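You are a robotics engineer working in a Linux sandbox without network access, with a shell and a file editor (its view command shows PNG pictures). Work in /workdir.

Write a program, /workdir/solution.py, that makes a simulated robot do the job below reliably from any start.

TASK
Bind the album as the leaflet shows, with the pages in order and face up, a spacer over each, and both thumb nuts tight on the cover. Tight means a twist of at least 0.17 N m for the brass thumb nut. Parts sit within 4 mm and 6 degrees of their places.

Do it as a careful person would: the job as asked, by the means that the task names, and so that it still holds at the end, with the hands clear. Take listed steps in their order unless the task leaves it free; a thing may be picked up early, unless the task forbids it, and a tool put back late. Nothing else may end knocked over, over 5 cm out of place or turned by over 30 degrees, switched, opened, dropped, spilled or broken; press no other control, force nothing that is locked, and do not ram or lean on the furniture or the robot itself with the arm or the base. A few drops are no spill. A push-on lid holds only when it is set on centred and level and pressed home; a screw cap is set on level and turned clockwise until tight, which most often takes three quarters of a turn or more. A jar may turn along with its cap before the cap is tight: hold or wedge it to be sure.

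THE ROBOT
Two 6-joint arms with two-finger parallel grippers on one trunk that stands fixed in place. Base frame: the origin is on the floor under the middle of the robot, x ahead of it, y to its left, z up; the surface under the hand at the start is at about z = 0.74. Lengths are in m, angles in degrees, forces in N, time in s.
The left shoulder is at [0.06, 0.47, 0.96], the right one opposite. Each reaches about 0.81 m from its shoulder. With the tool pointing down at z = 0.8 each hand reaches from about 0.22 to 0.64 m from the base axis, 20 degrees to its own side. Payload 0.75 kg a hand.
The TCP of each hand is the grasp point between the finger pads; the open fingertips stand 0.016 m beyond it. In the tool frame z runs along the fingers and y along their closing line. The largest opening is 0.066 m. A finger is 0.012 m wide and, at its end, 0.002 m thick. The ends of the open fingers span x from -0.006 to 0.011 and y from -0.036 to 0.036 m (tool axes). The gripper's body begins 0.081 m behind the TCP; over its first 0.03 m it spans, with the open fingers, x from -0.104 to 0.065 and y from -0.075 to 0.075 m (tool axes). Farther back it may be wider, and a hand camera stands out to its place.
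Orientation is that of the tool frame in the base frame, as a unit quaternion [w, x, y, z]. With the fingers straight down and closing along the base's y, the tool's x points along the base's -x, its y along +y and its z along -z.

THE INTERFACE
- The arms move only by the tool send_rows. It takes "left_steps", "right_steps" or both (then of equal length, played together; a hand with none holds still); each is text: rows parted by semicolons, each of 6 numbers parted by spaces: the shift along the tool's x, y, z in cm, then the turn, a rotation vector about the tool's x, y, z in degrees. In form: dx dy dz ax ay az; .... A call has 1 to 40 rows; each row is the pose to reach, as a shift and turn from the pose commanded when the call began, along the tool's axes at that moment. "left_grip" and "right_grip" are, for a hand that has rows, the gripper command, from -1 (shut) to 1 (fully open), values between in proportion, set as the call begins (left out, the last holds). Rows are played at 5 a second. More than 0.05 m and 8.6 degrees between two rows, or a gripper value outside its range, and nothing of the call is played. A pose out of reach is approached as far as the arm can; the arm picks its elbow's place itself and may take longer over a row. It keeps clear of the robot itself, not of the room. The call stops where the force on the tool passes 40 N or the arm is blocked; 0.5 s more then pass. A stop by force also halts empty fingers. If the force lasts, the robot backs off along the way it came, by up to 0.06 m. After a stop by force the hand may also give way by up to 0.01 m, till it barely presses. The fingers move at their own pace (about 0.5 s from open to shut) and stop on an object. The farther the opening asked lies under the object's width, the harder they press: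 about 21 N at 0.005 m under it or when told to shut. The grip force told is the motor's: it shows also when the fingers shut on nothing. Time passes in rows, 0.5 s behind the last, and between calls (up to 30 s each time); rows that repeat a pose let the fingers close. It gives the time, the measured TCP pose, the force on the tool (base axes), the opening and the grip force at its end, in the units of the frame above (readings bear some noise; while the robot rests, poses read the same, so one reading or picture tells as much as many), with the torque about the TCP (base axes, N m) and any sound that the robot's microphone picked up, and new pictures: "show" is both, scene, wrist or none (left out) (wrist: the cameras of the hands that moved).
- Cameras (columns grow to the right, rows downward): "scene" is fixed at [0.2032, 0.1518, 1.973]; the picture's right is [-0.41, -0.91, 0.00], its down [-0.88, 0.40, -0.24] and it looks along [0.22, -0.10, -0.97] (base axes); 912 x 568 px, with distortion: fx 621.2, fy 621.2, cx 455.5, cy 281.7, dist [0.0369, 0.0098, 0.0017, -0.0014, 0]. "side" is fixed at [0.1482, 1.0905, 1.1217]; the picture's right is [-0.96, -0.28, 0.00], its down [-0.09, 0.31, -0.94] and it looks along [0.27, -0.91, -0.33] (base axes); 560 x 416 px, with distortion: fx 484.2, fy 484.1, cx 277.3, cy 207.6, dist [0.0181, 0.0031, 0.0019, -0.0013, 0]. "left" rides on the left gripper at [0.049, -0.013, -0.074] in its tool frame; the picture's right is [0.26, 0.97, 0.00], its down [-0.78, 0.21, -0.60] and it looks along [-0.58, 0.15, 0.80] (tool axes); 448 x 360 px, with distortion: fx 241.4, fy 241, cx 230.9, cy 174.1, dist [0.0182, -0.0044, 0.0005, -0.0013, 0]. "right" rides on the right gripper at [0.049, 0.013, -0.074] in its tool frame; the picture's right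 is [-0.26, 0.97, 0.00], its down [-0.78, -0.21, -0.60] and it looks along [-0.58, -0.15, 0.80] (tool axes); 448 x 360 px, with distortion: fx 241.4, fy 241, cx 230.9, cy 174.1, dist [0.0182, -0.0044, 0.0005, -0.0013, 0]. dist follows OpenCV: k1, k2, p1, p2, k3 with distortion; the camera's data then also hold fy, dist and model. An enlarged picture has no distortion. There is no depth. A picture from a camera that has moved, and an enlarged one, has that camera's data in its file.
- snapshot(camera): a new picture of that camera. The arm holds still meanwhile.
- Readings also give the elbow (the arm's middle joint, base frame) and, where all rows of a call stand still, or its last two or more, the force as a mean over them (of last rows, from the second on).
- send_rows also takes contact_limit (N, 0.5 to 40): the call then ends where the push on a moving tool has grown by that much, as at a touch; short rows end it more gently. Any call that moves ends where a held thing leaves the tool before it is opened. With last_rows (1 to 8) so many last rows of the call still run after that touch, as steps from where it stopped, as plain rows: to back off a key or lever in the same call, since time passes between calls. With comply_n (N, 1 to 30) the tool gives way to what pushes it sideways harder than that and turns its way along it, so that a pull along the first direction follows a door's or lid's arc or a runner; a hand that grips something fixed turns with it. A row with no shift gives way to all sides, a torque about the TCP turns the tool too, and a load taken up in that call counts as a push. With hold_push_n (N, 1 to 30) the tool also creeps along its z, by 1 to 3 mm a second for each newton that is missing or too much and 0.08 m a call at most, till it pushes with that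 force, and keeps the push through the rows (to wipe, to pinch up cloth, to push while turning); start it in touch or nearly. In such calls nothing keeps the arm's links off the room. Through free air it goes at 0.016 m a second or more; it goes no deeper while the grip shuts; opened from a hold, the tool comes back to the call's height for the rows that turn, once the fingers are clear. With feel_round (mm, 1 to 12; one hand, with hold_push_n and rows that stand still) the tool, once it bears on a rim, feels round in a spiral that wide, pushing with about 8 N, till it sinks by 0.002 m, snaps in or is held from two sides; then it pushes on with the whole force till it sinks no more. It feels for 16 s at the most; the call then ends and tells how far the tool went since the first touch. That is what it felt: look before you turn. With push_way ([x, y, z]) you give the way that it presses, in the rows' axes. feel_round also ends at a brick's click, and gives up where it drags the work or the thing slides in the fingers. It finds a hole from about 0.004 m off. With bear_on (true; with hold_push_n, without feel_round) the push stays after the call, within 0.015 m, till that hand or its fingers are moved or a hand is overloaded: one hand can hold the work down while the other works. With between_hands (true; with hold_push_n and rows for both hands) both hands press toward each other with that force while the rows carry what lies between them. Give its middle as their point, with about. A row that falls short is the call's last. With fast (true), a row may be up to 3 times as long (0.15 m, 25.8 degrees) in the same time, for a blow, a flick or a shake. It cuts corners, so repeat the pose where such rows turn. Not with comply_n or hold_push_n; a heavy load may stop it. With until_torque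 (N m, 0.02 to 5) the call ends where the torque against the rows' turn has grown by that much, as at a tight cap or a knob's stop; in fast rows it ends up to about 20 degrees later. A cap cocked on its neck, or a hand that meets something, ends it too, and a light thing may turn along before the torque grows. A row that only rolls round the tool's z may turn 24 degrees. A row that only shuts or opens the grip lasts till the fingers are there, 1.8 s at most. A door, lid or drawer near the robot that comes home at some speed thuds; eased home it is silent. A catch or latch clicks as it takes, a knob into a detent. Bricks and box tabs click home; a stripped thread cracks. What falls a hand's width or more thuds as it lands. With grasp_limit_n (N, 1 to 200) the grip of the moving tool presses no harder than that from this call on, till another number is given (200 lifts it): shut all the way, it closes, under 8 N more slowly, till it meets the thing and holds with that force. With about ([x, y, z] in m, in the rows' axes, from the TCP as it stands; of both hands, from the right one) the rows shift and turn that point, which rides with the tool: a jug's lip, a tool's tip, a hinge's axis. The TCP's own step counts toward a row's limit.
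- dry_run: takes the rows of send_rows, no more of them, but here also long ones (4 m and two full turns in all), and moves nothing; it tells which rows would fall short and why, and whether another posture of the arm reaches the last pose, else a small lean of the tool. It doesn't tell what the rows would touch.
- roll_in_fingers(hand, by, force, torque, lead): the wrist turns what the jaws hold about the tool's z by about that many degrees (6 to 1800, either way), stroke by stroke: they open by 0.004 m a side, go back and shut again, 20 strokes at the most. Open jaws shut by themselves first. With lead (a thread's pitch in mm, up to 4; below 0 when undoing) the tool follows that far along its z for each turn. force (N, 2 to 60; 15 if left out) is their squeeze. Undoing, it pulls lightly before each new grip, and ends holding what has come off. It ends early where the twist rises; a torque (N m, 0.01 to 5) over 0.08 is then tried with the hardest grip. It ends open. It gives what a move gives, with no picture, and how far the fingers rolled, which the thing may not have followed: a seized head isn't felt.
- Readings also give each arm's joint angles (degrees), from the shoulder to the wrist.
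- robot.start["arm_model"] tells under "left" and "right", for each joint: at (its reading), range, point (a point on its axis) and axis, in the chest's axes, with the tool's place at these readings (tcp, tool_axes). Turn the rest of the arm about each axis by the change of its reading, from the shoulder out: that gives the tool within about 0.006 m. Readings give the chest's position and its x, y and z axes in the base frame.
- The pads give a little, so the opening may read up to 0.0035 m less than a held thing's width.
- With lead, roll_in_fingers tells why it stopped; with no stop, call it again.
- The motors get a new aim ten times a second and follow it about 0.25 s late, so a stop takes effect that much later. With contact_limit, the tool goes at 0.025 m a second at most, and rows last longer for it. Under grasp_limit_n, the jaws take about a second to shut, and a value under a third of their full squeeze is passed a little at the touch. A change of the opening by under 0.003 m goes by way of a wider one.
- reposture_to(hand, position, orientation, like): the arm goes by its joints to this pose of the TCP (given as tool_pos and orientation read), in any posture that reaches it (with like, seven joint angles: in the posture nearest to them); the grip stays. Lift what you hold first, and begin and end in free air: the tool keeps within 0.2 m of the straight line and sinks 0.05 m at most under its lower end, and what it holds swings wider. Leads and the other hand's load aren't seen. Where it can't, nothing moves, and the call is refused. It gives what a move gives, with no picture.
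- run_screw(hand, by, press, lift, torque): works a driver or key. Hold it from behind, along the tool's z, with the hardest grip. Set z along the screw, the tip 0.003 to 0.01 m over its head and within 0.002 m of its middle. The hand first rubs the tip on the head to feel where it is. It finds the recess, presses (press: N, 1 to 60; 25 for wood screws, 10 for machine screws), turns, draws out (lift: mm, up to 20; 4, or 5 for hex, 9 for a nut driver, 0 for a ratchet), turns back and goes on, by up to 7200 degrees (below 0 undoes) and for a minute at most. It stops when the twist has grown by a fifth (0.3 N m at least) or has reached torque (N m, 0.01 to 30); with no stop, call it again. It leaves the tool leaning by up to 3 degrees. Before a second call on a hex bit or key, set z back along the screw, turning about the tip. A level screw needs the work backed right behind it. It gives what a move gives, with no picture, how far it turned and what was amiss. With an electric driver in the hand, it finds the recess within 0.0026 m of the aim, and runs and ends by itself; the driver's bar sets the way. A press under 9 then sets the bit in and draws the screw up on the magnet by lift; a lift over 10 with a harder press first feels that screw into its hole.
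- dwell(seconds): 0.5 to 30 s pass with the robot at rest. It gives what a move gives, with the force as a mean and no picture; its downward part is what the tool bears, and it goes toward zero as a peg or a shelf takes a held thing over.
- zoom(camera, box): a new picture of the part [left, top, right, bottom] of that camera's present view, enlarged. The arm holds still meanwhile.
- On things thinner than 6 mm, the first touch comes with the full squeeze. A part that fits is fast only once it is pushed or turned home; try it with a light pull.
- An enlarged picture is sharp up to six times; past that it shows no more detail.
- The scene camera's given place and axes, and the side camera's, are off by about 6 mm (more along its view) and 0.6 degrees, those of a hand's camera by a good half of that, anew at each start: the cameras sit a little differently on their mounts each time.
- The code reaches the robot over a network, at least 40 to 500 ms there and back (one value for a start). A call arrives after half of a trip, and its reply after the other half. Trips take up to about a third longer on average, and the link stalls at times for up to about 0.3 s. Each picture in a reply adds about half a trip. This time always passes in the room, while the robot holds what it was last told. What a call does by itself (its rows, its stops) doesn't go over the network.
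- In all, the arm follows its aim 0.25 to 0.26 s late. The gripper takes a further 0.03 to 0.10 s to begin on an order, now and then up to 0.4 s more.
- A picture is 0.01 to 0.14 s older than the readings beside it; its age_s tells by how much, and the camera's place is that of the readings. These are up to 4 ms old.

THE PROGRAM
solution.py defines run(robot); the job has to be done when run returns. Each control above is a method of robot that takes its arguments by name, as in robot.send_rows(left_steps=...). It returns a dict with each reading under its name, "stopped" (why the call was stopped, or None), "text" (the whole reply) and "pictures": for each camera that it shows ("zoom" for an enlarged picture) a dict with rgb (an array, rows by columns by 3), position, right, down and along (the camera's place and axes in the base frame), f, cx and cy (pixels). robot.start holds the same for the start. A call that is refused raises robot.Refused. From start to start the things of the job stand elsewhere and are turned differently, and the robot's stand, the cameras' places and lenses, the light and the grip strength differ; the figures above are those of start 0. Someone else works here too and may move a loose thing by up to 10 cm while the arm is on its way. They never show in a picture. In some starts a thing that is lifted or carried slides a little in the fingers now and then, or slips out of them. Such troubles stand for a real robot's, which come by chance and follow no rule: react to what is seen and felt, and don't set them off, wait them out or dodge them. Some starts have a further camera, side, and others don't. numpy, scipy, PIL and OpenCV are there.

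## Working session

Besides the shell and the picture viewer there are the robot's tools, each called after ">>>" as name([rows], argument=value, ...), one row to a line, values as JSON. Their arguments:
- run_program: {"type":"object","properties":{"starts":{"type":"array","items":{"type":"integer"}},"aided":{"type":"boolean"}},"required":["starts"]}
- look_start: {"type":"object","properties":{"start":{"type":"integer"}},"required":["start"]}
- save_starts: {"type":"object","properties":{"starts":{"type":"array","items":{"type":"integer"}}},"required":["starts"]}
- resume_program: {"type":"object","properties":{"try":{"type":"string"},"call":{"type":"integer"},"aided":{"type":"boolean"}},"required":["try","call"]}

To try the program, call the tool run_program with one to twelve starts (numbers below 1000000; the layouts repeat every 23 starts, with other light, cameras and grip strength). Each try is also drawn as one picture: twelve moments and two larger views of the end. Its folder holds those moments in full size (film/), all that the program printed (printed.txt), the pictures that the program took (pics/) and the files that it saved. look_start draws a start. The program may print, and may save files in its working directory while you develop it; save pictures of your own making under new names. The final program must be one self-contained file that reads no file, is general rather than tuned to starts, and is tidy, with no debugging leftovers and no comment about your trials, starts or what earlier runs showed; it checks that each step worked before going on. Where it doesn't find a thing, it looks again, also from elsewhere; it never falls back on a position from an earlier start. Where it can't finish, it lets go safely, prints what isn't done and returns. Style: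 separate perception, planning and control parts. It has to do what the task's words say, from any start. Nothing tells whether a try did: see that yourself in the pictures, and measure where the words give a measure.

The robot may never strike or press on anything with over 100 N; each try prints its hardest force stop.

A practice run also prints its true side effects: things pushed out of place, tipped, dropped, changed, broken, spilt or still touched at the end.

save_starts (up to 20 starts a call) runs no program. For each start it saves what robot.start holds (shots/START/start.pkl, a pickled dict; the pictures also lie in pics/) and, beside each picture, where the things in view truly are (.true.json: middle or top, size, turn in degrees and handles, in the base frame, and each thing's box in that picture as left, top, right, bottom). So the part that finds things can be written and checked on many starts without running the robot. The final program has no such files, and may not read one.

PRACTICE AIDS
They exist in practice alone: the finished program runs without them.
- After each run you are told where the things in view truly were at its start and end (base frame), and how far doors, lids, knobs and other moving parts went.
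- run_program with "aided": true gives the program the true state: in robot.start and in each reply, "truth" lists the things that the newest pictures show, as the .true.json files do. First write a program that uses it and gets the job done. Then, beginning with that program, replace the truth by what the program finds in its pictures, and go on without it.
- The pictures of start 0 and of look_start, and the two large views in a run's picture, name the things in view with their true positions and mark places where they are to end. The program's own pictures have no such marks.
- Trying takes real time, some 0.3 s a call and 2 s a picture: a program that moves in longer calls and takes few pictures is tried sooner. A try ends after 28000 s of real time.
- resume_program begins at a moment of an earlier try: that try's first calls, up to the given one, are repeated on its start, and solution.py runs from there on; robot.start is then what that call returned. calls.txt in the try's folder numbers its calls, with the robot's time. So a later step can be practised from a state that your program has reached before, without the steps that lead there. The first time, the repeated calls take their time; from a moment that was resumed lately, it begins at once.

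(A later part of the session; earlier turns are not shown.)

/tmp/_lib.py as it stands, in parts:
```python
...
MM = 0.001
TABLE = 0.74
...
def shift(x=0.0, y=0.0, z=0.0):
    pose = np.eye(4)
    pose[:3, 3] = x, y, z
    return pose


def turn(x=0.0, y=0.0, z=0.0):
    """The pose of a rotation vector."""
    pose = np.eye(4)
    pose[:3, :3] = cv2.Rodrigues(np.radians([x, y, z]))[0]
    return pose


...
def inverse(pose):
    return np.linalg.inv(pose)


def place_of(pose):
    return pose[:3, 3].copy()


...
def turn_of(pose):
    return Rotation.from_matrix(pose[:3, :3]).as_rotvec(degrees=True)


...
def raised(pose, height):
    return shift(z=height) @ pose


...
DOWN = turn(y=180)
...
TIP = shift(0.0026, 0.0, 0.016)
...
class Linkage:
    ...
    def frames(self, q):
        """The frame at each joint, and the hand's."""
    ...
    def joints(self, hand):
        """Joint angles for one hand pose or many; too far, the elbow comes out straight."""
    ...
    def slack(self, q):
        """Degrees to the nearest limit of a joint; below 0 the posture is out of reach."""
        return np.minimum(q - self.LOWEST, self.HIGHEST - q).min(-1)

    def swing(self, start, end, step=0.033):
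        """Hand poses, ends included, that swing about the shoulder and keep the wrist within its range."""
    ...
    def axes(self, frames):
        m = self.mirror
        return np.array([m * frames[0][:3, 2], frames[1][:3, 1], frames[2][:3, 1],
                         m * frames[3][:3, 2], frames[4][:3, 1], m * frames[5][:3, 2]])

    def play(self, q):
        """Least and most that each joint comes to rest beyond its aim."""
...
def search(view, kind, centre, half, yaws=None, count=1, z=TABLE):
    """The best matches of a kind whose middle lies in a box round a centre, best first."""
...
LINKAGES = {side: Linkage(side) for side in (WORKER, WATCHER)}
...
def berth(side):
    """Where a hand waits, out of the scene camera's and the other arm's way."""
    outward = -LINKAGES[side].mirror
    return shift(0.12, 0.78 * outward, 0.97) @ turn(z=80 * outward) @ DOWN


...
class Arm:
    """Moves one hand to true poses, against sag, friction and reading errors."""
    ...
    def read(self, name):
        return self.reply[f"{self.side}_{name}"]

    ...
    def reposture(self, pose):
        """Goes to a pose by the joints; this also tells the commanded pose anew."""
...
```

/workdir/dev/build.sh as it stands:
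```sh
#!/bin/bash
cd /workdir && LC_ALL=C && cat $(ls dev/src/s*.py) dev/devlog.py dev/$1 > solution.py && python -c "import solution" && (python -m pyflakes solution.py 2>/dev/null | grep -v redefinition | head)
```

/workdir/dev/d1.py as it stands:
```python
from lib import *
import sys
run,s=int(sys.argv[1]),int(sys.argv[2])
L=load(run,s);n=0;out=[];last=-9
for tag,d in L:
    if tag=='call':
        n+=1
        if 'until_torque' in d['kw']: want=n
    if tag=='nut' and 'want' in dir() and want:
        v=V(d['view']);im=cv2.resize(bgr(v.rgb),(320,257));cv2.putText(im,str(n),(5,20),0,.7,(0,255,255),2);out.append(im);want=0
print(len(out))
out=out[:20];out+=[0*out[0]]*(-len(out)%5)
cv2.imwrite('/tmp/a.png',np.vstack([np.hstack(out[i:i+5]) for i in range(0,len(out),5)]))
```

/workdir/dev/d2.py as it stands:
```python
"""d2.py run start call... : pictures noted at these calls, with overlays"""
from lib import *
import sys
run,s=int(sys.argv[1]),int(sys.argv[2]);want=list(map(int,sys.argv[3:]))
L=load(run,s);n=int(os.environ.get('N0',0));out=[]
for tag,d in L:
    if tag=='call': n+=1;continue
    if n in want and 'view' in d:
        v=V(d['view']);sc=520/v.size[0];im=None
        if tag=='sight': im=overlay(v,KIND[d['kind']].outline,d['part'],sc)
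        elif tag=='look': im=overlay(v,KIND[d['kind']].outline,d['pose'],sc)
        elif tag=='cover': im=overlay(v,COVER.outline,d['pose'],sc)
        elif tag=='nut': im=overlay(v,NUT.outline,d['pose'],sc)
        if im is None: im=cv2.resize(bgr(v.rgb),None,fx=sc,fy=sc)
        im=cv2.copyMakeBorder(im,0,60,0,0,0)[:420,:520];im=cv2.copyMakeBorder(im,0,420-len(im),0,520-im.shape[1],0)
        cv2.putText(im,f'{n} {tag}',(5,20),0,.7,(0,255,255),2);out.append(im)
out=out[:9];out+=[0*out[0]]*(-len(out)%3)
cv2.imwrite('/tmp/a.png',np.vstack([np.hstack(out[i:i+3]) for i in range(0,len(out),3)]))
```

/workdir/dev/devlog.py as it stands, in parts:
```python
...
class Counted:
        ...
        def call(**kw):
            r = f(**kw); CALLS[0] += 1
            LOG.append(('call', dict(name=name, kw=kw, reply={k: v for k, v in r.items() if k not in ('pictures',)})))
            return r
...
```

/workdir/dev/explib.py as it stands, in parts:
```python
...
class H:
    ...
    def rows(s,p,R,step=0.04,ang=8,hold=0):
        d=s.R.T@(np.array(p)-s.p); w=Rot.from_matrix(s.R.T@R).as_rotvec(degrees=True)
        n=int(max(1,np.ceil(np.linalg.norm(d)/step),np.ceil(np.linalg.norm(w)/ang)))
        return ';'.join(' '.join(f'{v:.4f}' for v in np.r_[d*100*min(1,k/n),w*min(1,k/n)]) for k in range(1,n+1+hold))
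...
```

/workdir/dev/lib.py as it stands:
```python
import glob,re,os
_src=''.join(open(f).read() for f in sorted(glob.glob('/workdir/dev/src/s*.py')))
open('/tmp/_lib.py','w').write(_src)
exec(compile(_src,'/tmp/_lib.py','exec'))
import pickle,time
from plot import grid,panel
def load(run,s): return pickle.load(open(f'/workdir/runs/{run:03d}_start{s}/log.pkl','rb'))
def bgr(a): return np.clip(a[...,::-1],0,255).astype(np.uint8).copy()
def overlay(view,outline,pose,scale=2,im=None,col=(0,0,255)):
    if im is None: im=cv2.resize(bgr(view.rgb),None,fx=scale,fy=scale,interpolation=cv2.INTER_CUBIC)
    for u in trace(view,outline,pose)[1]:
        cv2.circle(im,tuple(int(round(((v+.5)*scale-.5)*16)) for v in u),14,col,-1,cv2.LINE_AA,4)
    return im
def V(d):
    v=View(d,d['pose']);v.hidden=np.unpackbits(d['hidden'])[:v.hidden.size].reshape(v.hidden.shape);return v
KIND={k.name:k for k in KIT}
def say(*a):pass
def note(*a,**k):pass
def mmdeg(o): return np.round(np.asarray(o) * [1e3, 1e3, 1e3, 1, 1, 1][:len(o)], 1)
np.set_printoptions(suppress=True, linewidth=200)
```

View /tmp/a.png

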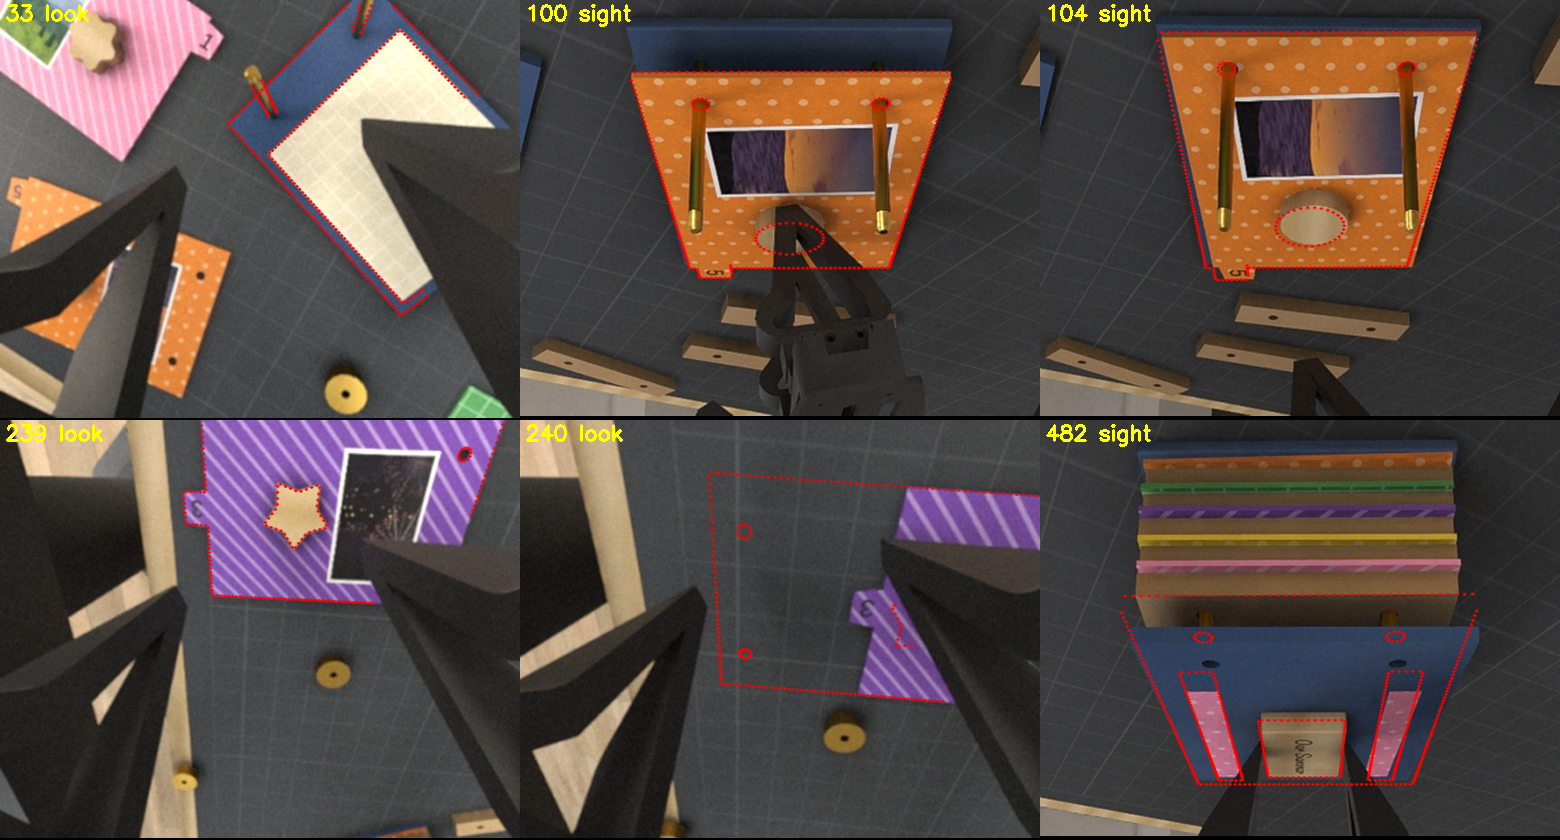

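```bash
cd /workdir/dev; cat > d3.py <<'EOF'
"""d3.py run start call... : the calls"""
from lib import *
import sys
run,s=int(sys.argv[1]),int(sys.argv[2]);want=list(map(int,sys.argv[3:]))
L=load(run,s);n=int(os.environ.get('N0',0))
for tag,d in L:
    if tag=='call':
        n+=1
        if n in want:
            kw=dict(d['kw']);r=d['reply'];side='left' if 'left_steps' in kw else 'right'
            st=kw.pop(side+'_steps','')
            print(n,d['name'],kw,'rows',len(st.split(';')),[np.round(list(map(float,x.split())),1).tolist() for x in st.split(';')[:5] if x])
            print('   ',r.get('t'),r.get(side+'_tool_pos'),r.get(side+'_force'),r.get(side+'_opening'),r.get('stopped'),[l for l in r['text'].split('\n') if 'sound' in l or 'hear' in l or 'thud' in l])
EOF
python d3.py 35 1 37 480 481 483 484 485 486 487; python d2.py 35 1 151 153 164 273 275 471
```

```text
37 send_rows {} rows 40 [[2.3, -0.0, -3.3, 0.3, 1.1, 0.0], [4.7, -0.1, -6.6, 0.7, 2.1, 0.1], [3.6, -0.0, -5.5, 0.3, 0.9, -0.0], [3.7, 1.0, -6.3, 0.7, 0.3, 7.3], [3.2, 1.8, -6.5, 0.8, -0.8, 13.9]]
    102.8 [0.474, 0.0519, 0.8341] [-7.8, -11.3, 0.7] 0.0 stopped in row 9 (right hand): the held thing left the tool; the commanded pose is now the measured one []
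480 send_rows {} rows 10 [[0.6, -0.4, -1.2, 1.3, 0.5, -0.1], [1.3, -0.8, -2.4, 2.5, 1.1, -0.2], [1.3, -0.8, -2.4, 2.5, 1.1, -0.2], [1.1, -0.7, -2.0, 2.1, 0.9, -0.2], [0.9, -0.6, -1.6, 1.7, 0.8, -0.1]]
    1284.5 [0.4663, -0.3098, 0.8363] [3.1, 0.2, 2.4] 0.0331 None []
481 send_rows {} rows 6 [[-0.0, -0.0, 0.2, -0.0, -0.0, 0.0], [-0.0, -0.0, 0.3, -0.0, -0.0, 0.0], [-0.0, -0.0, 0.5, -0.0, -0.0, 0.0], [-0.0, -0.0, 0.6, -0.0, -0.0, 0.0], [-0.0, -0.0, 0.8, -0.0, -0.0, 0.0]]
    1286.3 [0.4669, -0.3097, 0.8299] [-0.5, -1.0, 4.9] 0.0331 None []
483 send_rows {} rows 12 [[0.2, -0.2, -2.4, 1.1, 0.2, -0.1], [0.4, -0.4, -4.8, 2.1, 0.3, -0.2], [0.3, -0.1, -4.1, 1.1, 0.3, 0.0], [0.3, 3.1, -4.1, 1.4, 0.3, 4.8], [0.0, 6.2, -3.8, 1.2, -0.1, 9.2]]
    1290.3 [0.2999, -0.3837, 0.7817] [0.6, -0.2, 1.3] 0.0331 None []
484 send_rows {} rows 3 [[-0.0, -0.0, 0.7, -0.0, -0.0, -0.1], [-0.1, -0.0, 1.4, -0.0, -0.0, -0.3], [-0.1, -0.0, 2.1, -0.0, -0.1, -0.4]]
    1291.8 [0.2965, -0.3833, 0.7708] [-3.1, -2.3, 0.6] 0.0 stopped in row 3 (right hand): the force on the tool passed its limit at 72 N (the readings are from after the stop); the commanded pose is now the measured one []
485 send_rows {'right_grip': 0.5757575757575759} rows 3 [[-0.0, -0.0, 0.0, -0.0, -0.0, -0.0], [-0.0, -0.0, 0.0, -0.0, -0.0, -0.0], [-0.0, -0.0, 0.0, -0.0, -0.0, -0.0]]
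    1293.8 [0.2972, -0.3839, 0.7709] [-0.6, 0.1, -0.5] 0.0522 None []
486 send_rows {'right_grip': 1.0} rows 29 [[0.1, -0.1, -4.4, 0.2, 0.0, -0.0], [0.1, -0.2, -8.7, 0.4, 0.0, -0.1], [0.3, 0.1, -8.3, -0.2, 0.4, 0.2], [2.1, -1.0, -9.2, 0.6, 0.3, 7.9], [4.0, -1.6, -9.8, 0.6, 0.4, 15.1]]
    1300.2 [0.1259, -0.7809, 0.9875] [-0.8, 2.9, -1.9] 0.066 None []
487 reposture_to {'hand': 'right', 'position': [0.12045148526193401, -0.7825605001578317, 0.986], 'orientation': [4.6906693763513654e-17, 0.6427876096865393, 0.766044443118978, -3.935938943670992e-17]} rows 1 []
    1301.1 [0.1205, -0.7773, 0.9801] [-0.2, 5.7, -1.8] 0.066 None []
```

View /tmp/a.png

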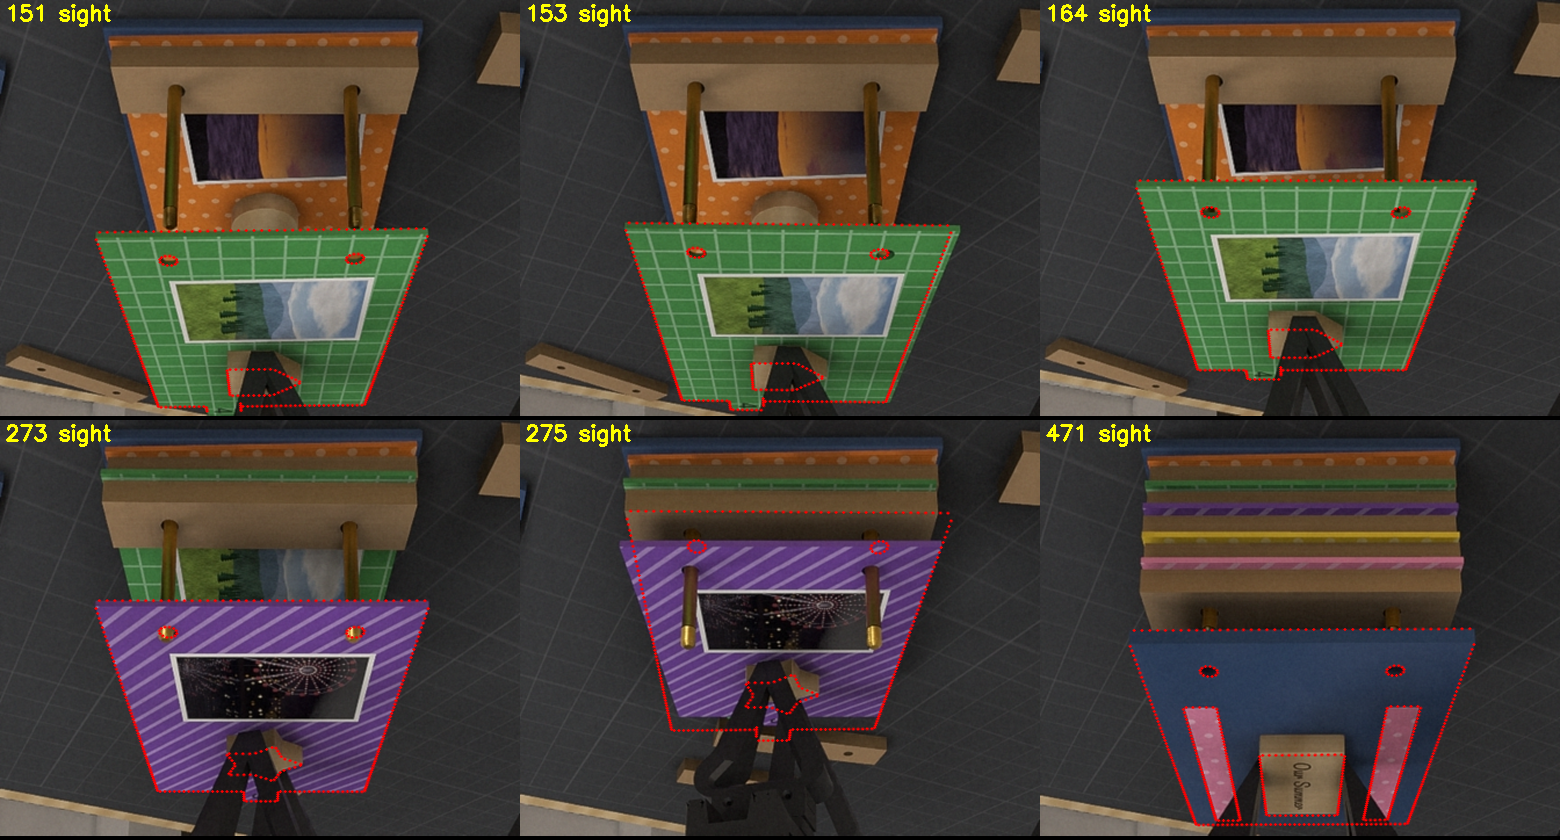

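```bash
cd /workdir/dev; python d3.py 35 2 408 409 415 416 434 435 441 442 | cut -c1-150; python d3.py 35 3 490 491 496 497 | cut -c1-150; python d1.py 35 2; cp /tmp/a.png /tmp/b.png; python d1.py 35 3; python - <<'EOF'
import cv2,numpy as np
a=cv2.imread('/tmp/b.png')[257:514];b=cv2.imread('/tmp/a.png')[257:514]
cv2.imwrite('/tmp/a.png',np.vstack([a,b]))
EOF
```

```text
408 send_rows {'right_grip': -1.0} rows 3 [[0.0, -0.0, -0.0, -0.0, 0.0, 0.0], [0.0, -0.0, -0.0, -0.0, 0.0, 0.0], [0.0, -0.0, -0.0, -0.0, 0.0, 0.0]]
    959.9 [0.288, -0.1445, 0.8223] [1.3, 1.0, -0.5] 0.0211 None []
409 send_rows {'until_torque': 0.08} rows 13 [[0.0, -0.0, 0.0, -0.0, 0.0, 23.0], [0.0, -0.0, -0.0, -0.0, 0.0, 46.0], [0.0, -0.0, -0.0, -0.0, 0.0, 69.0
    963.1 [0.2883, -0.1444, 0.8222] [-0.8, -0.1, 0.4] 0.0211 stopped in row 11 (right hand): the torque grew by the amount asked; the commanded pose i
415 send_rows {'right_grip': -1.0} rows 3 [[-0.0, -0.0, 0.0, 0.0, 0.0, 0.0], [-0.0, -0.0, 0.0, 0.0, 0.0, 0.0], [-0.0, -0.0, 0.0, 0.0, 0.0, 0.0]]
    975.2 [0.287, -0.1447, 0.8227] [0.0, 1.1, -0.2] 0.0226 None []
416 send_rows {'hold_push_n': 10, 'until_torque': 0.24} rows 23 [[-0.0, -0.0, 0.0, 0.0, 0.0, 0.0], [-0.0, -0.0, 0.0, 0.0, 0.0, 0.0], [-0.0, -0.0, 0.0,
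    982.4 [0.2894, -0.1448, 0.8205] [-2.8, -4.8, 13.4] 0.0222 None []
434 send_rows {'right_grip': -1.0} rows 3 [[-0.0, -0.0, 0.0, -0.0, -0.0, 0.0], [-0.0, -0.0, 0.0, -0.0, -0.0, 0.0], [-0.0, -0.0, 0.0, -0.0, -0.0, 0.0]]
    1026.9 [0.2824, -0.1486, 0.8232] [0.0, 0.5, 1.8] 0.0218 None []
435 send_rows {'hold_push_n': 10, 'until_torque': 0.24} rows 23 [[-0.0, -0.0, 0.0, -0.0, -0.0, 0.0], [-0.0, -0.0, 0.0, -0.0, -0.0, 0.0], [-0.0, 0.0, 0
    1029.3 [0.2853, -0.147, 0.8218] [-0.3, -0.3, 1.0] 0.0215 stopped in row 8 (right hand): the torque grew by the amount asked; the commanded pose is
441 send_rows {'right_grip': -1.0} rows 3 [[0.0, -0.0, 0.0, -0.0, -0.0, 0.0], [0.0, -0.0, 0.0, -0.0, -0.0, 0.0], [0.0, -0.0, 0.0, -0.0, -0.0, 0.0]]
    1040.0 [0.2817, -0.1486, 0.8227] [0.1, -1.0, -0.5] 0.0222 None []
442 send_rows {'hold_push_n': 10, 'until_torque': 0.24} rows 23 [[0.0, -0.0, 0.0, -0.0, -0.0, 0.0], [0.0, -0.0, 0.0, -0.0, -0.0, 0.0], [0.0, -0.0, -0.
    1042.0 [0.2834, -0.1474, 0.8213] [-0.9, -0.3, 0.6] 0.0215 stopped in row 7 (right hand): the torque grew by the amount asked; the commanded pose i
490 send_rows {'right_grip': -1.0} rows 3 [[-0.0, 0.0, -0.0, 0.0, -0.0, -0.0], [-0.0, 0.0, -0.0, 0.0, -0.0, -0.0], [-0.0, 0.0, -0.0, 0.0, -0.0, -0.0]]
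    1179.5 [0.33, -0.1829, 0.826] [-1.3, 0.5, 0.5] 0.0216 None []
491 send_rows {'until_torque': 0.08} rows 14 [[-0.0, -0.0, -0.0, 0.0, -0.0, 21.4], [-0.0, 0.0, -0.0, 0.0, -0.0, 42.8], [-0.0, -0.0, -0.0, 0.0, -0.0, 6
    1185.3 [0.3339, -0.1845, 0.8262] [4.0, 1.6, -0.1] 0.0213 None []
496 send_rows {'right_grip': -1.0} rows 3 [[-0.0, -0.0, 0.0, 0.0, -0.0, -0.0], [-0.0, -0.0, 0.0, 0.0, -0.0, -0.0], [-0.0, -0.0, 0.0, 0.0, -0.0, -0.0]]
    1196.0 [0.3331, -0.1849, 0.8231] [-0.4, 1.2, 0.0] 0.0228 None []
497 send_rows {'until_torque': 0.08} rows 13 [[-0.0, -0.0, -0.0, -0.0, -0.0, 23.0], [0.0, -0.0, 0.0, -0.0, -0.0, 46.0], [0.0, -0.0, 0.0, 0.0, -0.0, 69
    1198.0 [0.3389, -0.1858, 0.8256] [2.1, 2.3, 1.4] 0.0 stopped in row 6 (right hand): the torque grew by the amount asked; the commanded pose is now
24
9
```

View /tmp/a.png

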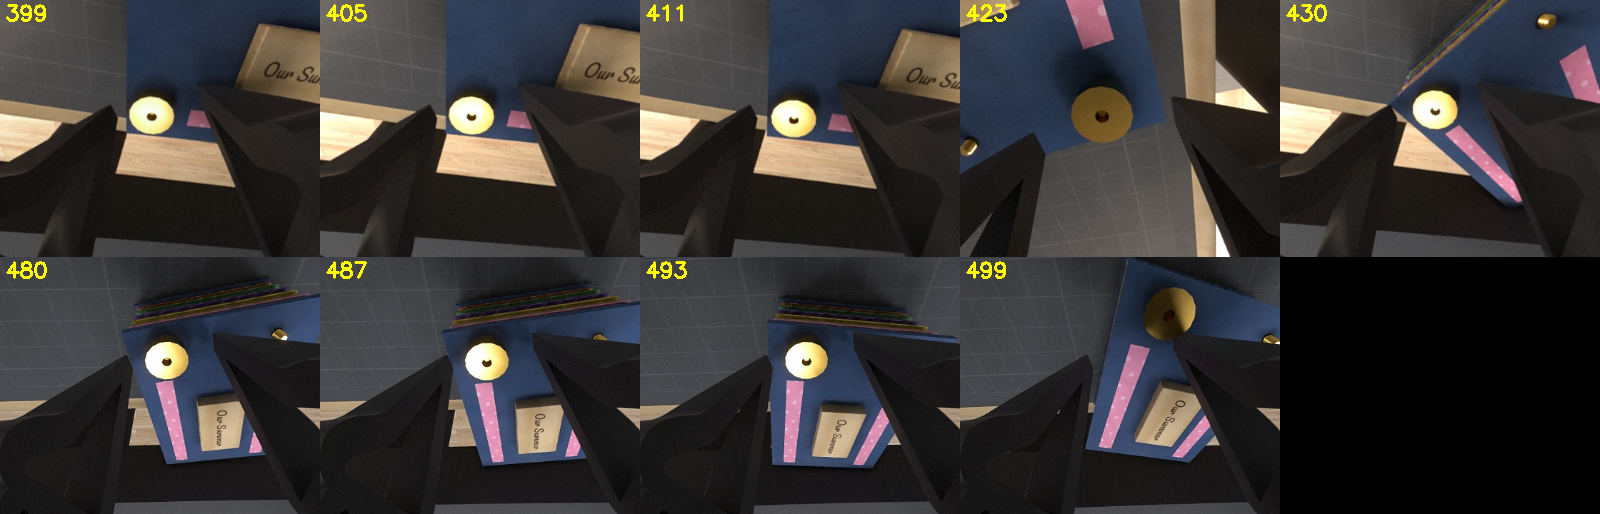

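```bash
cd /workdir/dev; python d1.py 35 3; python - <<'EOF'
import cv2,numpy as np
a=cv2.imread('/tmp/a.png')[:257]
cv2.imwrite('/tmp/a.png',a)
EOF
sed -n '/^\[436\]/,/^\[479\]/p' ../runs/035_start3/say.txt | grep -E "stroke|nut rel|plunged|miss" | cut -c1-100 | head -40; python d3.py 35 3 441 449 456 462 470 478 | grep -v send_rows | cut -c1-120
```

```text
9
[436] nut rel [ 2.31  0.33 82.04 -0.16 -0.15 -0.1 ]
[439] plunged [-0.8  0.3 71.9 -0.1 -0.1  0.1]
[440] nut rel [-0.92  0.45 70.29  0.08 -0.07 -0.83]
[443]   miss [-0.1 -1.8  0.9 -0.5  0.3  0. ]
[444]   miss [-0.6 -1.2 -0.7 -0.3  0.3  0. ]
[445]   miss [ 0.6  1.5  1.3  0.2 -0.2  0. ]
[449] stroke  False 298 0.0228 [0.09, 0.0, 0.13] z 67.2
[451]   miss [ 1.4 -3.9  3.3 -0.6  0.3  0. ]
[452]   miss [ 0.5 -1.3  1.2 -0.2 -0.   0. ]
[453]   miss [-0.   0.5 -0.5 -0.1  0.   0. ]
[456] stroke  False 298 0.0213 [-0.03, 0.16, 0.13] z 66.6
[458]   miss [ 0.6 -5.3  2.3 -0.5  0.4  0. ]
[459]   miss [ 0.3  0.8 -0.6  0.2  0.   0. ]
[462] stroke  False 298 0.0228 [0.05, -0.06, 0.13] z 65.9
[464]   miss [ 0.7 -1.9  2.6 -0.   0.3 -0. ]
[465]   miss [-0.6  1.9  0.5  0.4  0.1  0. ]
[466]   miss [ 1.  -1.1 -0.4 -0.2 -0.1 -0. ]
[470] stroke  False 299 0.0213 [0.05, -0.03, 0.13] z 65.3
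[472]   miss [ 0.9 -1.8  3.  -0.5  0.4  0. ]
[473]   miss [-1.2  0.7 -0.6  0.  -0.2 -0. ]
[474]   miss [-0.4 -1.5  0.7  0.  -0.1  0. ]
[478] stroke  False 299 0.0222 [-0.05, 0.03, 0.1] z 64.6
[480]   miss [-0.1 -2.7  2.6 -0.6  0.8  0. ]
[481]   miss [ 0.8  1.3  1.1 -0.1 -0.1 -0. ]
[482]   miss [-0.4 -0.4 -0.8  0.2  0.   0. ]
[485] stroke  False 298 0.0228 [0.03, -0.04, 0.13] z 63.9
[487]   miss [ 0.  -2.7  1.5 -0.3  0.6  0. ]
[488]   miss [ 0.4 -0.2  0.8 -0.1  0.1  0. ]
[491] stroke  False 299 0.0213 [-0.06, 0.16, 0.21] z 63.6
[493]   miss [ 0.1 -2.9  3.  -0.5  0.4  0. ]
[494]   miss [ 0.  -1.1 -0.9 -0.   0.3 -0. ]
[497] stroke  True 81 0.0 [-0.04, 0.02, 0.02] z 63.6
[499]   miss [-1.2 -4.4  0.9 -1.   0.6  0. ]
    1056.7 [0.3323, -0.1748, 0.8335] [1.1, 1.5, 5.9] 0.0213 None []
    1078.7 [0.3286, -0.1823, 0.8289] [0.1, 0.6, -0.6] 0.0228 None []
    1094.4 [0.3274, -0.1793, 0.8278] [2.8, 2.9, -0.5] 0.0213 None []
    1110.6 [0.3287, -0.1772, 0.8276] [0.6, -1.2, -0.5] 0.0228 None []
    1132.0 [0.3302, -0.1782, 0.8271] [0.9, 0.5, 0.2] 0.0213 None []
    1151.4 [0.3308, -0.1818, 0.8259] [0.3, -1.2, -0.4] 0.0222 None []
```

View /tmp/a.png

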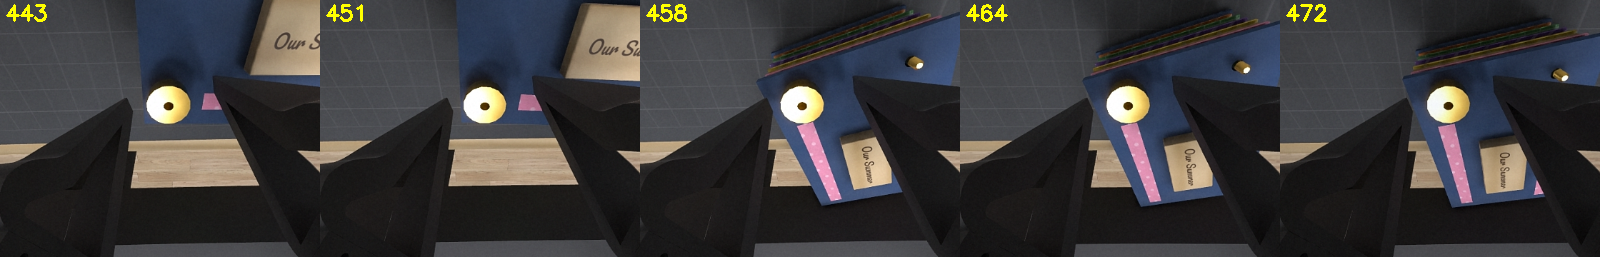

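```bash
cd /workdir/dev; python - <<'EOF'
from lib import *
L=[d for t,d in load(35,2) if t=='call']
for n in (416,417,435):
    r=L[n-1]['reply'];print(n,[k for k in r if not k.startswith(('left','right'))]);print('\n'.join(l for l in r['text'].split('\n') if not l.startswith(('left_','chest'))))
EOF
grep -h "short\b" ../runs/0*/say.txt | cut -c1-60 | head -3; grep -h "meet the robot" ../runs/0*/*.txt | cut -c1-200 | sort | uniq | head; ls ../*.py ../shots | head -40
```

```text
416 ['stopped', 'text', 't', 'chest position', 'chest axes']
t: 982.4
right_tool_pos: [0.2894, -0.1448, 0.8205]
right_orientation: [-0.002, 0.891, -0.454, -0.007]
right_force: [-2.8, -4.8, 13.4]
right_moment: [-0.31, 0.08, 0.2]
right_opening: 0.0222
right_finger_force: 33.1
right_joint angles: [54.4, 22.4, 0.0, 108.0, 1.0, 49.6, -72.3]
right_elbow: [0.159, -0.332, 1.215]
right joints allow a turn about the tool's z of: [240.0, -100.0]
417 ['stopped', 'text', 't', 'chest position', 'chest axes']
t: 983.6
right_tool_pos: [0.2921, -0.1414, 0.8213]
right_orientation: [-0.011, 0.89, -0.456, -0.005]
right_force: [1.0, -1.5, 6.7]
right_mean force: [0.1, -1.49, 8.33]
right_moment: [-0.06, -0.04, 0.15]
right_opening: 0.0499
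right_finger_force: 0.0
right_joint angles: [54.4, 22.4, 0.0, 107.8, 1.0, 48.7, -72.1]
right_elbow: [0.159, -0.332, 1.215]
right joints allow a turn about the tool's z of: [240.0, -100.0]
435 ['stopped', 'text', 't', 'chest position', 'chest axes', 'stopped in row 8 (right hand)']
t: 1029.3
right_tool_pos: [0.2853, -0.147, 0.8218]
right_orientation: [-0.007, 0.997, 0.076, -0.006]
right_force: [-0.3, -0.3, 1.0]
right_moment: [0.08, 0.0, -0.15]
right_opening: 0.0215
right_finger_force: 33.1
right_joint angles: [54.6, 21.5, 0.0, 109.2, 1.2, 49.1, -134.9]
right_elbow: [0.1559, -0.3349, 1.217]
right joints allow a turn about the tool's z of: [310.0, -40.0]
stopped in row 8 (right hand): the torque grew by the amount asked; the commanded pose is now the measured one
[14] short left t: 33.2
    raise Trouble(f"the {self.side} arm fell short")
<run_path>.Trouble: the left arm fell short
right hand out of reach, approached as far as the arm can: row 1 (row 1: the arm would meet the robot's body; short by 0.012 m and 1.0 degrees)
../solution.py

../shots:
0
1
10
11
12
13
14
15
16
17
18
19
2
20
21
22
3
4
5
6
7
8
9
```

```bash
cd /workdir/dev; cat > d4.py <<'EOF'
from lib import *
def reading(r,side):
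    w,x,y,z=r[side+'_orientation'];p=shift(*r[side+'_tool_pos']);p[:3,:3]=Rotation.from_quat([x,y,z,w]).as_matrix();return p
for s in range(4):
    L=[d for t,d in load(35,s) if t=='call'];side='right';lk=LINKAGES[side];cmd=None;rows=[]
    for d in L:
        kw,r=d['kw'],d['reply']
        if d['name']=='reposture_to' and kw['hand']==side:
            w,x,y,z=kw['orientation'];cmd=shift(*kw['position']);cmd[:3,:3]=Rotation.from_quat([x,y,z,w]).as_matrix()
        elif d['name']=='send_rows' and side+'_steps' in kw and cmd is not None:
            if r['stopped'] or 'hold_push_n' in kw or 'out of reach' in r['text']: cmd=None;continue
            v=list(map(float,kw[side+'_steps'].split(';')[-1].split()));st=turn(*v[3:]);st[:3,3]=np.array(v[:3])/100;cmd=cmd@st
            T=reading(r,side);q=lk.joints(T@TIP);qc=lk.joints(cmd@TIP);fr=lk.frames(q);ax=lk.axes(fr)
            F=np.array(r.get(side+'_mean force',r[side+'_force']));M=np.array(r[side+'_moment'])
            tau=[ax[i]@(np.cross(place_of(T)-place_of(fr[i]),F)+M) for i in range(6)]
            lo,hi=lk.play(q);rows.append(np.r_[tau,q-qc,(lo+hi)/2,(hi-lo)/2])
    R=np.array(rows);print(s,len(R))
    for i in range(6):
        A=np.c_[R[:,6+i],R[:,12+i],np.ones(len(R))];c=np.linalg.lstsq(A,R[:,i],rcond=None)[0]
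        print('  j',i+1,'Nm/deg %.2f sagcoef %.2f const %.2f'%tuple(c),'res %.2f of %.2f'%((A@c-R[:,i]).std(),R[:,i].std()),'dq sd %.2f fr %.2f'%((R[:,6+i]-R[:,12+i]).std(),R[:,18+i].mean()))
EOF
python d4.py
cat > x9.py <<'EOF'


def run(robot):
    arm = Arm(robot, 'right'); out = []
    other = Arm(robot, 'left'); other.reposture(berth('left'))
    arm.reposture(shift(0.35, -0.2, 0.92) @ DOWN)
    for y, x, yaw, tilt in itertools.product((-0.42, -0.17, 0.02), (0.19, 0.22, 0.25, 0.28), range(0, 360, 30), (0, 18)):
        hand = shift(x, y, TABLE) @ turn(z=yaw) @ turn(y=tilt) @ DOWN
        if arm.linkage.slack(arm.linkage.joints(hand)) < 3: continue
        poses = arm.linkage.swing(arm.command, raised(hand, 0.13), 0.2)[1:]
        poses = poses[::max(1, len(poses) // 5)][:6] + [raised(hand, 0.13)]
        lead = len(poses)
        poses += [raised(hand, h) for h in np.arange(0.124, -0.001, -0.004)]
        steps = [TIP @ inverse(arm.command) @ pose @ inverse(TIP) for pose in poses]
        text = "; ".join(" ".join(f"{v:.4f}" for v in np.r_[100 * place_of(s), turn_of(s)]) for s in steps)
        try: r = robot.dry_run(right_steps=text)['text']
        except robot.Refused as e: r = 'REFUSED ' + str(e)
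        out.append((x, y, yaw, tilt, lead, r))
    pickle.dump(out, open('dry.pkl', 'wb'))
EOF
./build.sh x9.py
```

```text
0 272
  j 1 Nm/deg 0.21 sagcoef 0.00 const 0.00 res 0.21 of 0.22 dq sd 0.18 fr 0.27
  j 2 Nm/deg 1.43 sagcoef -0.09 const -1.05 res 0.64 of 0.86 dq sd 0.48 fr 0.67
  j 3 Nm/deg 2.09 sagcoef -1.28 const -0.39 res 0.70 of 1.03 dq sd 0.35 fr 0.44
  j 4 Nm/deg 0.06 sagcoef 0.29 const -0.03 res 0.11 of 0.11 dq sd 0.17 fr 0.15
  j 5 Nm/deg 0.42 sagcoef 1.92 const 0.18 res 0.61 of 0.64 dq sd 0.27 fr 0.12
  j 6 Nm/deg 0.10 sagcoef 0.00 const -0.01 res 0.05 of 0.06 dq sd 0.30 fr 0.29
1 410
  j 1 Nm/deg 0.45 sagcoef 0.00 const -0.04 res 0.24 of 0.26 dq sd 0.21 fr 0.27
  j 2 Nm/deg 1.49 sagcoef 0.47 const -1.89 res 0.80 of 1.03 dq sd 0.47 fr 0.70
  j 3 Nm/deg 1.93 sagcoef 1.79 const -1.45 res 0.87 of 1.19 dq sd 0.38 fr 0.44
  j 4 Nm/deg 0.03 sagcoef -0.04 const -0.04 res 0.12 of 0.12 dq sd 0.16 fr 0.15
  j 5 Nm/deg 0.58 sagcoef 5.71 const 0.29 res 0.62 of 0.71 dq sd 0.27 fr 0.13
  j 6 Nm/deg 0.12 sagcoef 0.00 const -0.01 res 0.05 of 0.07 dq sd 0.35 fr 0.29
2 278
  j 1 Nm/deg 0.65 sagcoef 0.00 const -0.04 res 0.22 of 0.26 dq sd 0.22 fr 0.27
  j 2 Nm/deg 1.53 sagcoef -0.40 const -0.94 res 0.65 of 0.88 dq sd 0.44 fr 0.68
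  j 3 Nm/deg 2.14 sagcoef 0.71 const -1.17 res 0.74 of 1.08 dq sd 0.35 fr 0.44
  j 4 Nm/deg 0.25 sagcoef 0.60 const 0.01 res 0.12 of 0.13 dq sd 0.19 fr 0.15
  j 5 Nm/deg 0.37 sagcoef 2.74 const 0.14 res 0.61 of 0.63 dq sd 0.23 fr 0.12
  j 6 Nm/deg 0.11 sagcoef 0.00 const -0.03 res 0.05 of 0.06 dq sd 0.26 fr 0.29
3 329
  j 1 Nm/deg 0.43 sagcoef 0.00 const -0.06 res 0.24 of 0.27 dq sd 0.24 fr 0.27
  j 2 Nm/deg 0.93 sagcoef 0.20 const -1.20 res 0.75 of 0.87 dq sd 0.49 fr 0.69
  j 3 Nm/deg 1.44 sagcoef 3.01 const -1.81 res 0.95 of 1.21 dq sd 0.45 fr 0.45
  j 4 Nm/deg 0.20 sagcoef -0.03 const -0.04 res 0.13 of 0.14 dq sd 0.18 fr 0.15
  j 5 Nm/deg 0.36 sagcoef 3.19 const 0.24 res 0.70 of 0.74 dq sd 0.30 fr 0.13
  j 6 Nm/deg 0.14 sagcoef 0.00 const -0.01 res 0.06 of 0.07 dq sd 0.29 fr 0.29
```

>>> run_program(starts=[1])

```text
start 1: the program ran to its end; ended at 20 s after 188 calls; force stops 0; side effects: none; picture: runs/036_start1/film.png
truly, at the start (base frame, m): album back middle [0.481, 0.025, 0.777], turned -110.0 degrees; orange album page middle [0.316, 0.152, 0.745], turned 99.0 degrees; album spacer middle [0.47, -0.1, 0.744], turned -95.0 degrees; green album page middle [0.331, -0.167, 0.745], turned -90.0 degrees; album spacer middle [0.551, -0.184, 0.744], turned -67.0 degrees; purple album page middle [0.54, 0.465, 0.745], turned 2.0 degrees; album spacer middle [0.477, -0.253, 0.744], turned -89.0 degrees; yellow album page middle [0.291, 0.391, 0.745], turned -89.0 degrees; album spacer middle [0.51, -0.367, 0.744], turned -124.0 degrees; pink album page middle [0.463, 0.233, 0.745], turned -98.0 degrees; album spacer middle [0.545, -0.493, 0.744], turned -83.0 degrees; album cover middle [0.3, -0.381, 0.747], turned -87.0 degrees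; brass thumb nut middle [0.228, -0.158, 0.746], turned 28.0 degrees; brass thumb nut middle [0.345, -0.023, 0.746], turned -93.0 degrees; album leaflet middle [0.742, 0.138, 0.873], turned -75.0 degrees
truly, at the end (base frame, m): album back middle [0.481, 0.025, 0.777], turned -110.0 degrees; orange album page middle [0.316, 0.152, 0.745], turned 99.0 degrees; album spacer middle [0.47, -0.1, 0.744], turned -95.0 degrees; green album page middle [0.331, -0.167, 0.745], turned -90.0 degrees; album spacer middle [0.551, -0.184, 0.744], turned -67.0 degrees; purple album page middle [0.54, 0.465, 0.745], turned 2.0 degrees; album spacer middle [0.477, -0.253, 0.744], turned -89.0 degrees; yellow album page middle [0.291, 0.391, 0.745], turned -89.0 degrees; album spacer middle [0.51, -0.367, 0.744], turned -124.0 degrees; pink album page middle [0.463, 0.233, 0.745], turned -98.0 degrees; album spacer middle [0.545, -0.493, 0.744], turned -83.0 degrees; album cover middle [0.3, -0.381, 0.747], turned -87.0 degrees; brass thumb nut middle [0.228, -0.158, 0.746], turned 28.0 degrees; brass thumb nut middle [0.345, -0.023, 0.746], turned -93.0 degrees
```

```bash
cd /workdir/dev; python - <<'EOF'
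import pickle,re,collections
O=pickle.load(open('../runs/036_start1/dry.pkl','rb'))
print(len(O))
c=collections.Counter(re.sub(r'[-\d.]+','N',o[-1])[:140] for o in O)
for k,v in c.most_common(6): print(v,k)
print([o for o in O if 'body' in o[-1]][3])
EOF
```

```text
186
80 every row is in reach
31 right hand would fall short: row N, N, N, N, N, N, N, N, N, N, N, N, N, N, N, N, N, N, N, N, N, N, N, N (row N: the arm would meet the robot
12 right hand would fall short: row N, N, N, N, N, N, N, N, N, N, N, N, N, N, N, N, N, N, N, N, N, N, N, N, N, N, N, N, N, N, N, N, N, N (row N
8 right hand would fall short: row N, N, N, N, N, N, N, N, N, N, N, N, N, N, N, N, N, N (row N: the arm would meet the robot's body; short by 
8 right hand would fall short: row N, N (row N: the arm would meet the robot's body; short by N m and N degrees; no clear posture reaches the 
6 right hand would fall short: row N, N, N, N, N, N, N, N, N, N, N (row N: the arm would meet the robot's body; short by N m and N degrees; no
(0.19, -0.17, 60, 0, 7, "right hand would fall short: row 16, 17, 18, 19, 20, 21, 22, 23, 24, 25, 26, 27, 28, 29, 30, 31, 32, 33, 34, 35, 36, 37, 38, 39 (row 16: the arm would meet the robot's body; short by 0.005 m and 0.0 degrees; no clear posture reaches the last pose from here)")
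```

```bash
cd /workdir/dev; python - <<'EOF'
from lib import *
O=pickle.load(open('../runs/036_start1/dry.pkl','rb'))
T={}
for x,y,yaw,tilt,lead,r in O:
    m=re.search(r'\(row (\d+): the arm would meet the robot',r)
    T[(y,tilt,x,yaw)]= '  .' if 'every' in r else '%3d'%(124-4*(int(m.group(1))-lead-1)) if m else '  ?'
for y in (-.42,-.17,.02):
  for tilt in (0,18):
    print('y',y,'tilt',tilt,'   '+' '.join('%3d'%a for a in range(0,360,30)))
    for x in (.19,.22,.25,.28):
        print('        x',x,'  ',' '.join(T.get((y,tilt,x,a),'  -') for a in range(0,360,30)))
EOF
```

```text
y -0.42 tilt 0      0  30  60  90 120 150 180 210 240 270 300 330
        x 0.19      -   -   -   -   -   -   -   -   -   -   -   -
        x 0.22      -   -   -   -   -   -   -   -   -   -   -   -
        x 0.25      -   -   -   -   -   -   -   -   -   -   -   -
        x 0.28      -   -   -   -   -   -   -   -   -   -   -   -
y -0.42 tilt 18      0  30  60  90 120 150 180 210 240 270 300 330
        x 0.19      -   -   -   -   -   -   -   -   -   -   -   -
        x 0.22      .   .   -   -   -   -   -   -   -   -   -   -
        x 0.25      .   .   .   -   -   -   -   -   -   -   -   .
        x 0.28      .   .   .   .   -   -   -   -   -   -   .   .
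y -0.17 tilt 0      0  30  60  90 120 150 180 210 240 270 300 330
        x 0.19     56  92  92  92  92  92  68   ?   -  92  92  92
        x 0.22      4  40  68  72  72  52   .   ?   -  72  68  40
        x 0.25      .   .   .   4   4   .   .   ?   -   4   .   .
        x 0.28      .   .   .   .   .   .   .   ?   -   .   .   .
y -0.17 tilt 18      0  30  60  90 120 150 180 210 240 270 300 330
        x 0.19      .  92  92  92  92  92  80   ?   -   -  92  92
        x 0.22      .   .  56  76  80  68  44   -   -   -  56   .
        x 0.25      .   .   .  12  40  32  20   -   -  12   .   .
        x 0.28      .   .   .   .   .  20  20   -   -   .   .   .
y 0.02 tilt 0      0  30  60  90 120 150 180 210 240 270 300 330
        x 0.19     60  92  92  92  92  92  68   ?   ?  92  92  92
        x 0.22      4  40  68  72  72  52   .   ?   ?  72  68  40
        x 0.25      .   .   .   4   4   .   .   ?   -   4   .   .
        x 0.28      .   .   .   .   .   .   .   ?   -   .   .   .
y 0.02 tilt 18      0  30  60  90 120 150 180 210 240 270 300 330
        x 0.19      .  92  92  92  92  92  80   ?   ?  92  92  92
        x 0.22      .   .  56  76  80  68  44   ?   ?  76  56   .
        x 0.25      .   .   .  12  40  32  20   ?   ?  12   .   .
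        x 0.28      .   .   -   -   .  20  20   ?   -   .   .   .
```

```bash
cd /workdir/dev; cat > d5.py <<'EOF'
from lib import *
from scipy.optimize import least_squares
O=pickle.load(open('../runs/036_start1/dry.pkl','rb'))
D=[]
for x,y,yaw,tilt,lead,r in O:
    m=re.search(r'\(row (\d+): the arm would meet the robot',r)
    h=-1 if 'every' in r else 124-4*(int(m.group(1))-lead-1) if m else None
    if h is not None: D.append((shift(x,y,TABLE)@turn(z=yaw)@turn(y=tilt)@DOWN,h))
H=np.array([d[0] for d in D]);h=np.array([d[1] for d in D]);hit=h>=0
P=H.copy();P[:,2,3]+=np.where(hit,h+4,0)*MM
def gap(p,P):
    X,Z,xb,yb,zb,xc,yc,zc,xr,yr,zr=p
    pts=np.array([[xb,yb,zb,1],[xb,-yb,zb,1],[xc,yc,zc,1],[xc,-yc,zc,1],[xr,yr,zr,1],[xr,-yr,zr,1]])
    W=pts@P.transpose(0,2,1)
    return np.hypot(np.maximum(W[...,0]-X,0),np.maximum(W[...,2]-Z,0)).min(1)
rng=np.random.default_rng(0);res=[]
for _ in range(30):
    p0=np.r_[np.array([.15,.88,-.04,.03,-.1,.06,.03,-.1,0,.075,-.097])+rng.normal(0,.012,11),.03]
    def f(p):
        g=gap(p[:11],P)-p[11];return np.r_[np.where(hit,g,np.minimum(g,0))*1e3,(p[9]-.075)*1e3,(p[10]+.097)*1e3,(p[5]-.065)*300]
    s=least_squares(f,p0);res.append((s.cost,s.x))
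for c,p in sorted(res,key=lambda r:r[0])[:4]: print(round(c,1),np.round(p,3),np.abs(f(p)).max().round(1))
EOF
python d5.py
```

```text
0.0 [ 0.2    0.947 -0.07   0.036 -0.131  0.065  0.044 -0.132  0.001  0.075 -0.097 -0.   ] 0.0
0.0 [ 0.2    0.933 -0.037  0.012 -0.16   0.065  0.023 -0.11   0.01   0.075 -0.097  0.   ] 0.0
0.0 [ 0.184  0.934 -0.042  0.051 -0.182  0.065 -0.051 -0.13  -0.007  0.075 -0.097 -0.   ] 0.0
0.0 [ 0.188  0.935 -0.081 -0.01  -0.092  0.065 -0.009 -0.083 -0.037  0.075 -0.097 -0.   ] 0.0
```

```bash
cd /workdir/dev; python - <<'EOF'
s=open('d5.py').read()
s=s.replace("return np.hypot(np.maximum(W[...,0]-X,0),np.maximum(W[...,2]-Z,0)).min(1)","a,b=W[...,0]-X,W[...,2]-Z\n    return (np.hypot(np.maximum(a,0),np.maximum(b,0))+np.minimum(np.maximum(a,b),0)).min(1)")
s=s.replace("res.append((s.cost,s.x))","res.append((s.cost,s.x))")
s+='''
for X,Z,pts in [(.18,.925,[[-.045,0,-.1],[.05,0,-.1],[0,.075,-.097],[0,-.075,-.097]]),(.175,.925,[[x,y,-.097] for x in(-.045,.05) for y in(-.03,.03)]+[[0,.075,-.097],[0,-.075,-.097]]),(.18,.93,[[x,y,-.097] for x in(-.045,.05) for y in(-.03,.03)]+[[0,.075,-.097],[0,-.075,-.097]])]:
    W=np.c_[pts,np.ones(len(pts))]@H.transpose(0,2,1);bad=((W[...,0]<X)&(W[...,2]<Z)).any(1)
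    print('missed',(hit&~bad).sum(),h[hit&~bad],'false',(~hit&bad).sum(),'of',(~hit).sum())
'''
open('d5.py','w').write(s)
EOF
python d5.py
```

```text
885.2 [ 0.192  0.916 -0.053  0.041 -0.17   0.018  0.035 -0.072 -0.005  0.064 -0.098 -0.007] 17.0
885.2 [ 0.209  0.934 -0.059 -0.01  -0.172  0.018  0.035 -0.072 -0.005  0.064 -0.098 -0.024] 17.0
985.9 [ 0.127  0.796 -0.096 -0.033 -0.149 -0.     0.031 -0.032 -0.025  0.062 -0.101  0.081] 19.5
1107.5 [ 0.169  0.869 -0.076  0.029 -0.16   0.01   0.029 -0.056 -0.002  0.058 -0.09   0.023] 17.5
missed 10 [52  4 32 20 20 52  4 32 20 20] false 4 of 80
missed 16 [ 4 12  4 20  4 12 20 20  4 12  4 20  4 12 20 20] false 2 of 80
missed 6 [ 4 20 20  4 20 20] false 4 of 80
```

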